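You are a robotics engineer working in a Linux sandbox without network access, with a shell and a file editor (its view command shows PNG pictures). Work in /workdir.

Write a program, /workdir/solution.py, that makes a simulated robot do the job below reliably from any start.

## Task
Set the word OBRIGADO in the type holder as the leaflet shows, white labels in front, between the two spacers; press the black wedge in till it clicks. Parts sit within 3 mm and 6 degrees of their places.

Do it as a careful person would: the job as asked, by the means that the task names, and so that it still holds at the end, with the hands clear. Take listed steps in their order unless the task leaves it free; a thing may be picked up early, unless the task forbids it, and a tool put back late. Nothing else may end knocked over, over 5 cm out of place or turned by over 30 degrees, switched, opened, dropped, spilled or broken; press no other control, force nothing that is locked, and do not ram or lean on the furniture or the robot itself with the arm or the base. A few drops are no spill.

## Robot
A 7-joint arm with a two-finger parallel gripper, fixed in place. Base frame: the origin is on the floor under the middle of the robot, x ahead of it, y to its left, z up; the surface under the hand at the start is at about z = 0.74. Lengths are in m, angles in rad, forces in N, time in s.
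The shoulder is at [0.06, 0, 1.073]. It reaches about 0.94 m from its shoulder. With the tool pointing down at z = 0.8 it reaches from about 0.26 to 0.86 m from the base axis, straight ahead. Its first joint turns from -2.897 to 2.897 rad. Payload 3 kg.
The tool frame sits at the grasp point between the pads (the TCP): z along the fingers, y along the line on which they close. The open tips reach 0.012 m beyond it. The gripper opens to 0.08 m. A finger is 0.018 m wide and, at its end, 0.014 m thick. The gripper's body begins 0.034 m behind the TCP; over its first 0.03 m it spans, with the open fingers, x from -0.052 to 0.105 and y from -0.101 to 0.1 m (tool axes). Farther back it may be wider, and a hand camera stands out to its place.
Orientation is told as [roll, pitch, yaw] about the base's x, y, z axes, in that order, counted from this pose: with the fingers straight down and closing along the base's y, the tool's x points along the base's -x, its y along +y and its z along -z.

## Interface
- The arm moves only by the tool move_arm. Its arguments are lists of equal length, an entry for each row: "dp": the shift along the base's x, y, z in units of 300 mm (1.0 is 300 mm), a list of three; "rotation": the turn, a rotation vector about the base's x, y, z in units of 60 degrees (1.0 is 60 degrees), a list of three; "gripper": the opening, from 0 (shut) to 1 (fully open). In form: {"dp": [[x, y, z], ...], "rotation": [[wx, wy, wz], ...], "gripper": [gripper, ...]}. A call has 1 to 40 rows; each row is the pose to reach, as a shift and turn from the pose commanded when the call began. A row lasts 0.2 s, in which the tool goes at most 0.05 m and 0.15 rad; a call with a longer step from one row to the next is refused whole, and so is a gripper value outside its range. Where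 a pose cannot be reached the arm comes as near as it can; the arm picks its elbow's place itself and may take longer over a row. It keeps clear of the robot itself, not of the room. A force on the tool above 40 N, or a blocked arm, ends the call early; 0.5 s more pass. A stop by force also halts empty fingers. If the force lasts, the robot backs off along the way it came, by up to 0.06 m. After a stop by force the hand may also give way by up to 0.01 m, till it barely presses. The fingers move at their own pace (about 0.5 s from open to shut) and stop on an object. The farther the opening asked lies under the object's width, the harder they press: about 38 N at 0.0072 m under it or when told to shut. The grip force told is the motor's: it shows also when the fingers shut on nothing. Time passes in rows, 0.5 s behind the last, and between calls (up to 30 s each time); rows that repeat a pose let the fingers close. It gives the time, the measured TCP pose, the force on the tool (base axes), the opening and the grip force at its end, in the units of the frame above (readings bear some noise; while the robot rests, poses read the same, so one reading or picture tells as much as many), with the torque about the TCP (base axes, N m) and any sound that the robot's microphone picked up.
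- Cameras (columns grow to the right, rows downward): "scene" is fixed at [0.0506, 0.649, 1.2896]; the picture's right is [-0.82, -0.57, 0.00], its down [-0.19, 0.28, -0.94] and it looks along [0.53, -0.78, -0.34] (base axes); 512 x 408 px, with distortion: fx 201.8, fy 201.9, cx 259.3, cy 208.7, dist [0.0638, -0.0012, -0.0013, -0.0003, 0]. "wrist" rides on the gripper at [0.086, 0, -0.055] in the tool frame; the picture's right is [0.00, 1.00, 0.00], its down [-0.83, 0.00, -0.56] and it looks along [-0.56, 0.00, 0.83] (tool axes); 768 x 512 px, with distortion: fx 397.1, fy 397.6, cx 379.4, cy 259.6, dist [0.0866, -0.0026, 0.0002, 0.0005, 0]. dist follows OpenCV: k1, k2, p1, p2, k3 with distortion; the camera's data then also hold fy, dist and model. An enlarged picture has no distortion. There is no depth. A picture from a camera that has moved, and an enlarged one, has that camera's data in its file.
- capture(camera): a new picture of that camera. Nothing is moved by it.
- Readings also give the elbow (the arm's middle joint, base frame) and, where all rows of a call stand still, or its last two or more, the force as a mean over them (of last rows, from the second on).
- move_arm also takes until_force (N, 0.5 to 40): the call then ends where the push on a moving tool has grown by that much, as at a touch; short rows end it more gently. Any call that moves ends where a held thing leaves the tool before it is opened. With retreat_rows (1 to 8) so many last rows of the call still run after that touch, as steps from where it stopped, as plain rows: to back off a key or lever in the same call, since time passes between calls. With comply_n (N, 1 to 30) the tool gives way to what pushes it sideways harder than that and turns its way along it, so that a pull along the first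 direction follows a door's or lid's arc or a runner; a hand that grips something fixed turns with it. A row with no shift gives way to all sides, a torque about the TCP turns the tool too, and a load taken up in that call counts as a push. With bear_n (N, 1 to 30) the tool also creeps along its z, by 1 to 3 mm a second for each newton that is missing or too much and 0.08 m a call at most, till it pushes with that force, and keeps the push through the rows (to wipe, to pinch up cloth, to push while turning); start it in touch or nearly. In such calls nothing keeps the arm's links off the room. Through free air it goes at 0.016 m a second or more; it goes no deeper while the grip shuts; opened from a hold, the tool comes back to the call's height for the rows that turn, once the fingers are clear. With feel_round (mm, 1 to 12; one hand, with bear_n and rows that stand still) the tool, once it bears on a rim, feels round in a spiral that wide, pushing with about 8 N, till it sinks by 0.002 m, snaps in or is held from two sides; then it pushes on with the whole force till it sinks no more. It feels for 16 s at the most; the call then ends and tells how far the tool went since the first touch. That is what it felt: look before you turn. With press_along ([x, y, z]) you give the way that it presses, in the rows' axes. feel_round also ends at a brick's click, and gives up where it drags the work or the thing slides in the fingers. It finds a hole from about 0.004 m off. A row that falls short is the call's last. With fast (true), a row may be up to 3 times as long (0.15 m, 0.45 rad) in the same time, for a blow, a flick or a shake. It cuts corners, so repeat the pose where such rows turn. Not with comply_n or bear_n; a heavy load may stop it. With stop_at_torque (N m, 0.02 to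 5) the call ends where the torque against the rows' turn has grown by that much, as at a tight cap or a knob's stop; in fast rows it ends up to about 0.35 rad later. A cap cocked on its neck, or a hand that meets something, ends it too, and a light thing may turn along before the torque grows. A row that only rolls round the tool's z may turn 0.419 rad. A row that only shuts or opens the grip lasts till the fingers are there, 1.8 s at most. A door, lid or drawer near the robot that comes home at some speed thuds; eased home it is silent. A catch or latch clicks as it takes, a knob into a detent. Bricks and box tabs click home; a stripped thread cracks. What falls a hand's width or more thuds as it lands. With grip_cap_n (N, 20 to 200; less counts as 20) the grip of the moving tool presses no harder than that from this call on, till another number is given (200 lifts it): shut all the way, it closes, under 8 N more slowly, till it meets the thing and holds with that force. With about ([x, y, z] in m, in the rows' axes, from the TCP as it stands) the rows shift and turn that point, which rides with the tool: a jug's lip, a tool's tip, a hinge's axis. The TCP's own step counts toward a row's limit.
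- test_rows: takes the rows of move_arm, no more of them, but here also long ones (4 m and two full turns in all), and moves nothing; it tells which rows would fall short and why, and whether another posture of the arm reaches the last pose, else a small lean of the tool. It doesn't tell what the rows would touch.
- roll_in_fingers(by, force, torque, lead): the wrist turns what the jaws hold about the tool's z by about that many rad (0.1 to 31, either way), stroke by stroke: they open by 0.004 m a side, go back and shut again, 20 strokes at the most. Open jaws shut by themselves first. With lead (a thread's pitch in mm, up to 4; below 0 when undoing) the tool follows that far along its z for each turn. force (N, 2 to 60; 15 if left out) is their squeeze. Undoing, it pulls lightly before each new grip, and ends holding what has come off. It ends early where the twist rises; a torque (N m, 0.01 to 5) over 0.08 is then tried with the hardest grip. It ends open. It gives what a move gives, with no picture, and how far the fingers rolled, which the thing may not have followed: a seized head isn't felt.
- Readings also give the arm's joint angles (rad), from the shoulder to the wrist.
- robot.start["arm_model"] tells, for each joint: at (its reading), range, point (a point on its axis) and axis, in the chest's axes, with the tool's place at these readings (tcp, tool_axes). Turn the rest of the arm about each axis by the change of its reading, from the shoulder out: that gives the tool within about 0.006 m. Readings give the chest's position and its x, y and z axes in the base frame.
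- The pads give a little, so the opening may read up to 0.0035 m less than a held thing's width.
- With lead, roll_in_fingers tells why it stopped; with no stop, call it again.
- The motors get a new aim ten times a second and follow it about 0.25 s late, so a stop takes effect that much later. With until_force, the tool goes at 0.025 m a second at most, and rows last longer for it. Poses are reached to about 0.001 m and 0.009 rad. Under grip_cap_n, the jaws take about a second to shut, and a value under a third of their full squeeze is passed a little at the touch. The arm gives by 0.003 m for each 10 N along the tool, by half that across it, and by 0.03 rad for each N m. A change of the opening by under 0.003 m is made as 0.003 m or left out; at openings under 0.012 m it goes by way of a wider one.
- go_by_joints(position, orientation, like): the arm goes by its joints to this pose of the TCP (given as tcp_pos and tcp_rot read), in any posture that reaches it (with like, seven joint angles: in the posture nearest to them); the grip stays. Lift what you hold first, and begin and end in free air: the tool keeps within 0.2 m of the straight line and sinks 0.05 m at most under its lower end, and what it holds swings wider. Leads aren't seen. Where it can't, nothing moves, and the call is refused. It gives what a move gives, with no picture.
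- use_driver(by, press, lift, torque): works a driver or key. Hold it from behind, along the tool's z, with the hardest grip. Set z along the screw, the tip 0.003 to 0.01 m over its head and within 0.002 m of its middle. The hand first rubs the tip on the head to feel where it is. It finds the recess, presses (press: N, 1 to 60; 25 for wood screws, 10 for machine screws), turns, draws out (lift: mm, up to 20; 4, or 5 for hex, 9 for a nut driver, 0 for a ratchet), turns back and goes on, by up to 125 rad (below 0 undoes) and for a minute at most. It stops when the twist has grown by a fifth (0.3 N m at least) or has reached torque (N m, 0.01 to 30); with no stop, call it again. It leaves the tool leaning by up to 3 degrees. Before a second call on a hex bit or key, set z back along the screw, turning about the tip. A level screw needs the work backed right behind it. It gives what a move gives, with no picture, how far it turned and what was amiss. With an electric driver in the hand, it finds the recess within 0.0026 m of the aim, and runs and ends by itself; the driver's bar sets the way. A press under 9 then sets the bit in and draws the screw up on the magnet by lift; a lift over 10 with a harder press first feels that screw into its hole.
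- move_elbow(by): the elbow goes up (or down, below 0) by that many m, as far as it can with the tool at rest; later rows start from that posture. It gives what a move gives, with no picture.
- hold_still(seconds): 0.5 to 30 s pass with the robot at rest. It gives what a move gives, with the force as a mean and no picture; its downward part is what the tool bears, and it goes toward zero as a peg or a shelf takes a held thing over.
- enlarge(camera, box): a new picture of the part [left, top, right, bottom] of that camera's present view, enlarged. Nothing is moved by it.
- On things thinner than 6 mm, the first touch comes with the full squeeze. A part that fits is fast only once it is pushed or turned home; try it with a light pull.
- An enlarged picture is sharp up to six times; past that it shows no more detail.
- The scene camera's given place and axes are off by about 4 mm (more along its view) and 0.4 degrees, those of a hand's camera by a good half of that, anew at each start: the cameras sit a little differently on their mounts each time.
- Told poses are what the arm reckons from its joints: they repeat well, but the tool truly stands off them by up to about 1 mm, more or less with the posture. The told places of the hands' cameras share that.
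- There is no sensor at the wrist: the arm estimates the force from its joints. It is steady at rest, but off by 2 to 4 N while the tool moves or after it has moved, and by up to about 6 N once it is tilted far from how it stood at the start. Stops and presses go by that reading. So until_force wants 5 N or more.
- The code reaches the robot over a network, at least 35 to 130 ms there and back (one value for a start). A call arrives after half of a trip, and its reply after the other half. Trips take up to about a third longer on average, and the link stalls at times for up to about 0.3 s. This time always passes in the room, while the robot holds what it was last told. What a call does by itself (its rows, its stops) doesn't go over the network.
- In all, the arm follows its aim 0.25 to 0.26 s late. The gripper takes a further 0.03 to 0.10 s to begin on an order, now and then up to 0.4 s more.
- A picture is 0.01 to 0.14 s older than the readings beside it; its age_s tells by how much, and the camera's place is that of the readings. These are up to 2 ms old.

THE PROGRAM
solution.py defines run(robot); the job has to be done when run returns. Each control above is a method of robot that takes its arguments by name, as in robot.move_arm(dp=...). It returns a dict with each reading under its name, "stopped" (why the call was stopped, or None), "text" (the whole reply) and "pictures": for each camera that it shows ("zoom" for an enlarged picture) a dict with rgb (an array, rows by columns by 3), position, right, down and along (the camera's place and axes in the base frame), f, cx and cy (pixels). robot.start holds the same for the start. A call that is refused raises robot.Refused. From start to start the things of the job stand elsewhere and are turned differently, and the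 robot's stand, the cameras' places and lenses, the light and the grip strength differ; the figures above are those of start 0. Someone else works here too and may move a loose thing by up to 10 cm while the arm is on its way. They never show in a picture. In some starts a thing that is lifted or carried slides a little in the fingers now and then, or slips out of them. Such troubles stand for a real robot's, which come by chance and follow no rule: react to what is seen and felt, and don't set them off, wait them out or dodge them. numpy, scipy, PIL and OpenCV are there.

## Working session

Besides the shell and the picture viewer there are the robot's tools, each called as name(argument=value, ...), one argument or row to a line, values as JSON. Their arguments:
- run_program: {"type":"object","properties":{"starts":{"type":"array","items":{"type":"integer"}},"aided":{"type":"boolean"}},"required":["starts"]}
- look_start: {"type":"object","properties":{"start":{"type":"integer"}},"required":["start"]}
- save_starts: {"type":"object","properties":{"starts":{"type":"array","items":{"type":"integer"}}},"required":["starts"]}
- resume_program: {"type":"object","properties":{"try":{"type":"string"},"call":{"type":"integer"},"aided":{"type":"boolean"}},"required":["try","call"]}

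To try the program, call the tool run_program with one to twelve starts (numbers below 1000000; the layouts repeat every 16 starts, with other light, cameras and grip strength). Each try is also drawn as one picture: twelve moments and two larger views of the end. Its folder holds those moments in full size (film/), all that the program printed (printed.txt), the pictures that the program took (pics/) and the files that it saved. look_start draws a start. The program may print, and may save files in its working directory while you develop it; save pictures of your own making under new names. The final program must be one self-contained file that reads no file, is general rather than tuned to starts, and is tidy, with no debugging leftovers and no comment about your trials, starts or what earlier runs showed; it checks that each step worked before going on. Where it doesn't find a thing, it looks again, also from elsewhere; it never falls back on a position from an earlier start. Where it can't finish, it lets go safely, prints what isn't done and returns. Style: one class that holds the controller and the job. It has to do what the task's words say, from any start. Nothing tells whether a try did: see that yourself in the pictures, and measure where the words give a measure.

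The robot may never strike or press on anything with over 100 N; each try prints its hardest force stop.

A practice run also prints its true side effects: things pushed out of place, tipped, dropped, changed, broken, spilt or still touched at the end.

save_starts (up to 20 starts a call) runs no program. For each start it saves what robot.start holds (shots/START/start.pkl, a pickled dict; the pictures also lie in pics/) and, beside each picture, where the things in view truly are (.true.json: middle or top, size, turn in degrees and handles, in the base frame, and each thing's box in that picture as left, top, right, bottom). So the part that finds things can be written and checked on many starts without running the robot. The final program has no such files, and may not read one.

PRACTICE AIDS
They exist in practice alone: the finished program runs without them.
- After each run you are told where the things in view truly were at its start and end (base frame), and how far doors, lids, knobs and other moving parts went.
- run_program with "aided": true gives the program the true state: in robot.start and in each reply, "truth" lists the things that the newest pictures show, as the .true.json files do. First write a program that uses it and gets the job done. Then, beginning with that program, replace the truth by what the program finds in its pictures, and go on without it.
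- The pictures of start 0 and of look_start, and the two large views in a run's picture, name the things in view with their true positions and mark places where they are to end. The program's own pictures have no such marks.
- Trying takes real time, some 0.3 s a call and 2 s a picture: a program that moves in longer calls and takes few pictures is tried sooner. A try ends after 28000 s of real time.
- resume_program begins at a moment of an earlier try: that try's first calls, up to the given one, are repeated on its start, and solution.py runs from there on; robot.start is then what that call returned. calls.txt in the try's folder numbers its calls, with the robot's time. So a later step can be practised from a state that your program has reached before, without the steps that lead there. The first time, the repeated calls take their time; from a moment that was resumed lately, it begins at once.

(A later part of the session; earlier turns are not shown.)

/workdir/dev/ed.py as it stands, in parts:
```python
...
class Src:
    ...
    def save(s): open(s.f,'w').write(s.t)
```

View /workdir/dev/final_sheet.png

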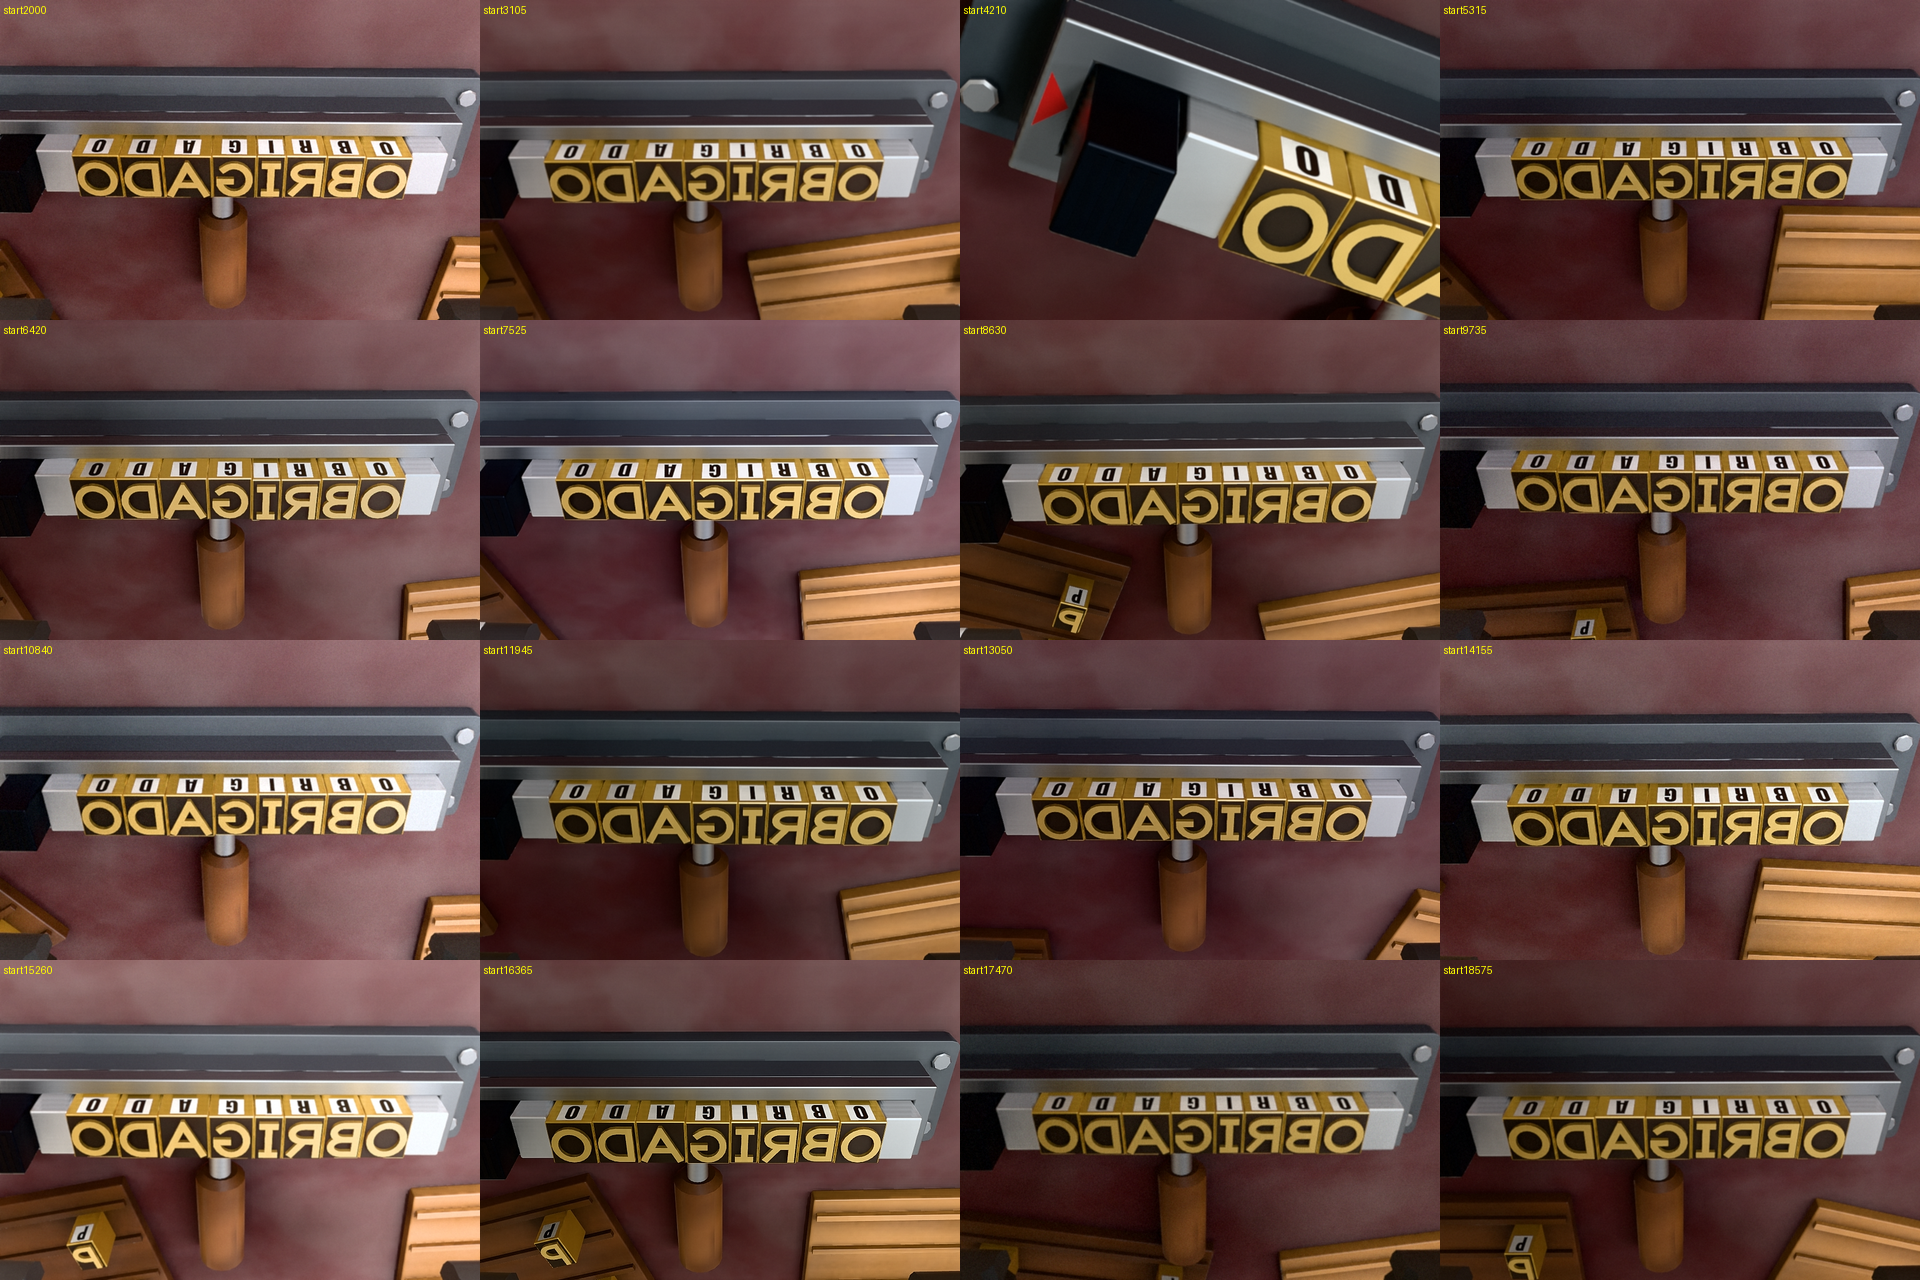

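```bash
cd /workdir && sed -n 1125,1271p solution.py; grep -n "open(\|truth\|pickle\|imwrite\|\.save" solution.py; ls runs/041_start4210/pics/*.png | tail -5
```

```text
            if self.pose()[2] > grasp.pose[2] + 0.002:
                raise Mishap("the hand met something on its way down")
            self.move(shifted(self.aim, 0.001 * Z))
        grasp.pose = self.pose()
        if not grasp.width - 0.0035 < self.grip(0.0) < grasp.span + 0.001:
            self.grip(grasp.opening)
            raise Mishap("the fingers did not close on it squarely")
        self.barred.clear()
        self.forget(grasp.seen)
        self.held, self.clicked = grasp, False
        grasp.reach = grasp.pose[2] - corners(grasp.seen)[:, 2].min()

    def carry(self, goal):
        """Lifts the held part over everything else and brings it over a tool pose."""
        height = CARRY_HEIGHT + self.held.reach
        self.rise(height)
        self.travel(np.r_[goal[:2], self.table + height, goal[3:]], speed=0.15)

    def let_go(self):
        opening, self.held = self.held.span + 0.010, None
        self.grip(opening)
        self.rise(0.09)

    def put_down(self, goals):
        """Sets the held part on the table, at the first of these tool poses where nothing is in the way."""
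        grasp = self.held
        for goal in goals:
            self.carry(goal)
            self.feel(shifted(goal, -0.008 * Z))
            if self.pose()[2] < goal[2] + 0.01:
                break
        rotation = tool_axes(self.aim[3:]) @ tool_axes(grasp.pose[3:]).T
        centre = self.pose()[:3] + rotation @ (grasp.part.centre - grasp.pose[:3])
        self.things.insert(0, box(centre, rotation @ grasp.part.axes, grasp.part.size, grasp.part.name))
        self.let_go()

    def enter_slot(self):
        """Lowers the held part into the slot beside the row, and feels for the slot where it meets the rim."""
        grasp = self.held
        room = SLOT[0] / 2 - self.row_end() - grasp.part.size[0]
        for gap in (0.0035, 0.0065, 0.005):
            goal = carried(grasp.pose, grasp.part, self.seat(grasp.part, min(gap, gap / 3 + room / 4)))
            self.carry(goal)
            self.feel(shifted(goal, -0.004 * Z))
            first = self.aim[2] - goal[2]
            if 0.003 < first < 2 * SLOT_DEPTH:
                self.feel_round()
            height = self.aim[2] - goal[2]
            if height < max(0.0055, first - 0.005):
                self.slot_y += 0.5 * (self.aim - goal)[:3] @ self.holder.axes[:, 1]
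                self.move(np.r_[self.aim[:3] + 0.0007 * Z, goal[3:]])
                return
        raise Mishap("it would not go into the slot")

    def seat_part(self):
        """Slides the held part along the slot up to the row and leaves it there."""
        along = self.holder.axes[:, 0]
        self.feel(shifted(self.aim, -0.014 * along))
        self.move(shifted(self.aim, 0.0005 * along))
        self.row.append(self.seat(self.held.part, 0.0001))
        self.let_go()

    def press_wedge(self):
        """Pushes the wedge down, first in the grip and then with the closed fingertips, till it clicks."""
        wedge = self.seat(self.held.part, (SLOT[0] / 2 - self.row_end() - self.held.part.size[0]) / 2)
        self.push(14)
        self.let_go()
        if not self.clicked:
            self.grip(0.0)
            self.travel(tool_pose(wedge.centre + (wedge.size[2] / 2 + TIP + 0.02) * Z, tool_axes(self.aim[3:])))
            self.feel(shifted(self.aim, -0.024 * Z))
            self.push(35)
        if not self.clicked:
            self.command([shifted(self.aim, -0.005 * Z)] * 2)
        if not self.clicked:
            self.things.append(wedge)
            raise Mishap("the wedge did not click")
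        self.row.append(wedge)

    def push(self, limit):
        """Presses down in small steps till a click is heard or the force reaches the limit."""
        for _ in range(25):
            done = self.clicked or self.reading["ft_force"][2] > limit
            if done or not self.move(shifted(self.aim, -0.001 * Z), speed=0.02):
                return

    # ------------------------------------------------------------ the job

    def advance(self):
        """Takes a part one step on: out of the way, to a free spot, onto its foot or into the slot."""
        spot = next(iter(self.strays()), None) or next(t for t in self.things if t.name == ROW[len(self.row)])
        self.last_seen[spot.name] = spot.centre
        self.straighten()
        part = self.measure(spot)
        if not part:
            raise Mishap(f"the {spot.name} is not where it was")
        grasp = self.plan(part, aside=bool(self.strays()))
        self.pick(grasp)
        if grasp.goals:
            self.put_down(grasp.goals)
            return
        self.enter_slot()
        if part.name == "wedge":
            self.press_wedge()
        else:
            self.seat_part()
        self.check_row()

    def free_hand(self):
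        """Puts down whatever is held, on an open spot of the table or where it came from, and draws the hand up."""
        if self.held:
            obstacles = self.obstacles(None)
            places = self.free_places(self.held.part, obstacles)
            self.put_down(self.drop_offs(self.held, places, obstacles) + [self.held.pose])
        self.rise(0.09)

    def fill_row(self):
        """Goes on part by part; after each mishap it frees the hand and looks over the bench again."""
        upset, best, tries = True, 0, 0
        while len(self.row) < len(ROW):
            best, tries = (len(self.row), 1) if len(self.row) > best else (best, tries + 1)
            if tries > MOST_TRIES + 2 * (best - len(self.row)):
                raise GiveUp("too much went wrong")
            try:
                if upset or self.missing():
                    self.free_hand()
                    self.take_stock()
                self.advance()
                upset = False
            except (Mishap, self.robot.Refused) as mishap:
                print(f"Part {len(self.row) + 1}: {mishap}.")
                upset = True

    def run(self):
        try:
            self.search_holder()
            self.fill_row()
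            print("The word is set and the wedge is in.")
        except Exception as error:
            print(f"Not done: {error}. Still to set: {', '.join(ROW[len(self.row):])}.")
        with suppress(Mishap, self.robot.Refused):
            self.free_hand()
        self.rise(0.25)


def run(robot):
    TypeSetter(robot).run()
runs/041_start4210/pics/375_zoom.png
runs/041_start4210/pics/378_zoom.png
runs/041_start4210/pics/381_zoom.png
runs/041_start4210/pics/414_zoom.png
runs/041_start4210/pics/416_zoom.png
```

```bash
cd /workdir && python3 - <<'E'
import glob
from PIL import Image, ImageDraw
ps=sorted(glob.glob('runs/041_start4210/pics/*.png'))[-4:]
W,H=720,480
sheet=Image.new('RGB',(W*2,H*2))
for i,p in enumerate(ps):
    im=Image.open(p).convert('RGB').resize((W,H),Image.LANCZOS)
    ImageDraw.Draw(im).text((4,4),p.split('/')[-1],fill=(255,255,0))
    sheet.paste(im,((i%2)*W,(i//2)*H))
sheet.save('dev/final_4210.png')
E
```

```text
(no output)
```

View /workdir/dev/final_4210.png

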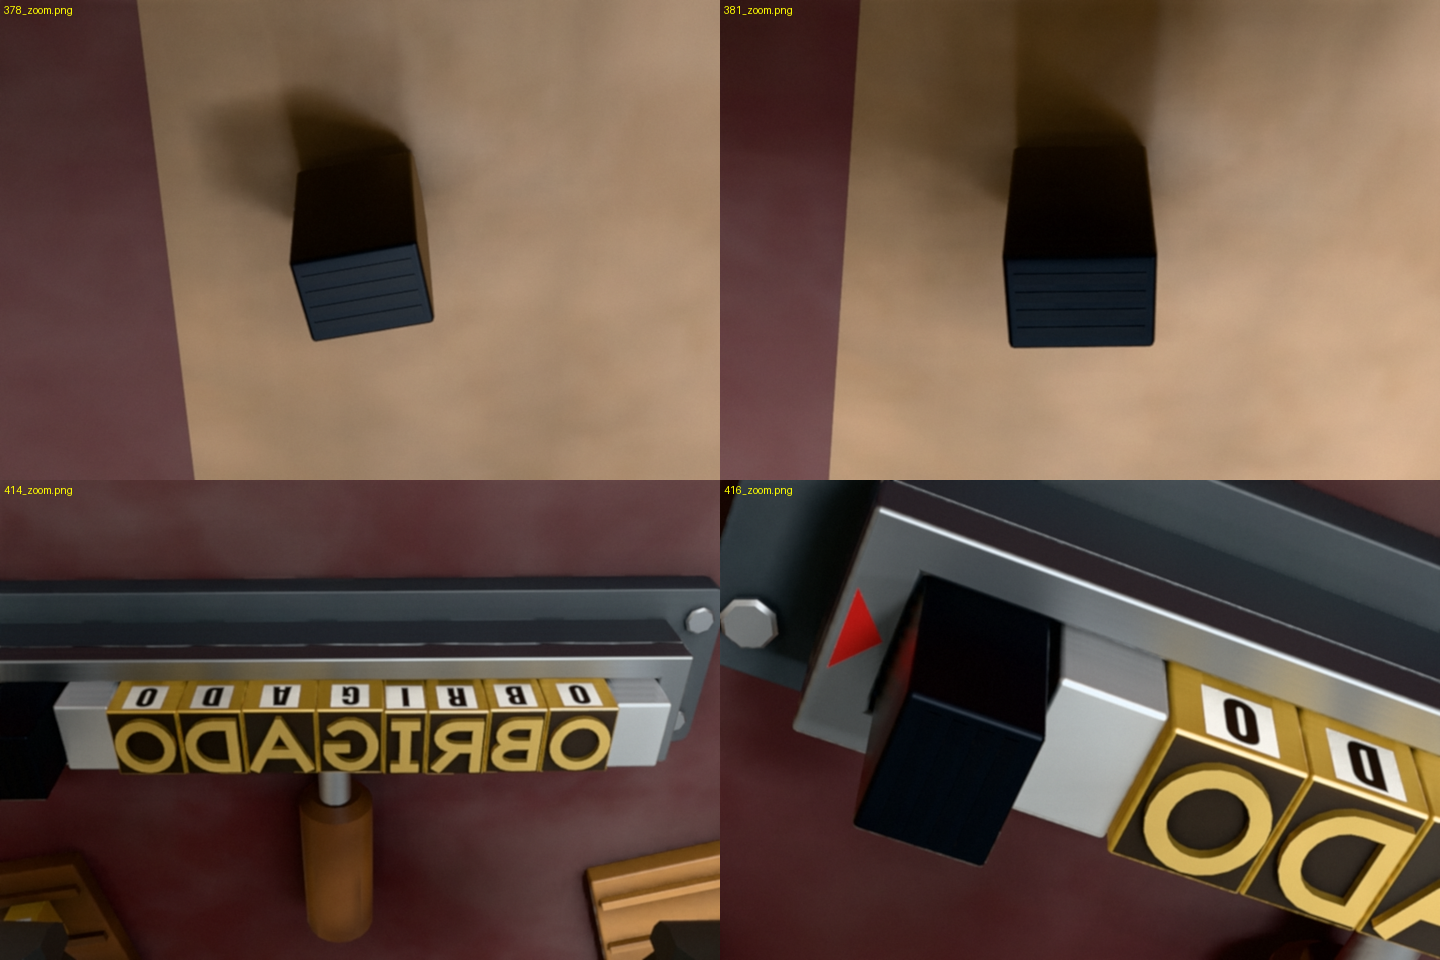

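```bash
cd /workdir && grep -n "self\.row\b *[=+]\|self\.row\.\(append\|extend\|insert\|pop\)\|del self\.row\|self\.row,\|, self\.row *=" solution.py; python3 -m py_compile solution.py && echo compiles; grep -n "^import\|^from\|^class" solution.py
```

```text
600:        self.row = []                       # the parts that sit in the slot
991:        self.row, self.things = self.row[:doubtful[0]], self.things + self.row[doubtful[0]:]
1184:        self.row.append(self.seat(self.held.part, 0.0001))
1202:        self.row.append(wedge)
compiles
7:from collections import Counter
8:from contextlib import suppress
9:from copy import deepcopy
10:from itertools import islice, product
11:from types import SimpleNamespace as Record
13:import cv2
14:import numpy as np
15:from scipy.optimize import least_squares
16:from scipy.spatial.transform import Rotation
79:class Mishap(Exception):
83:class GiveUp(Exception):
583:class TypeSetter:
```

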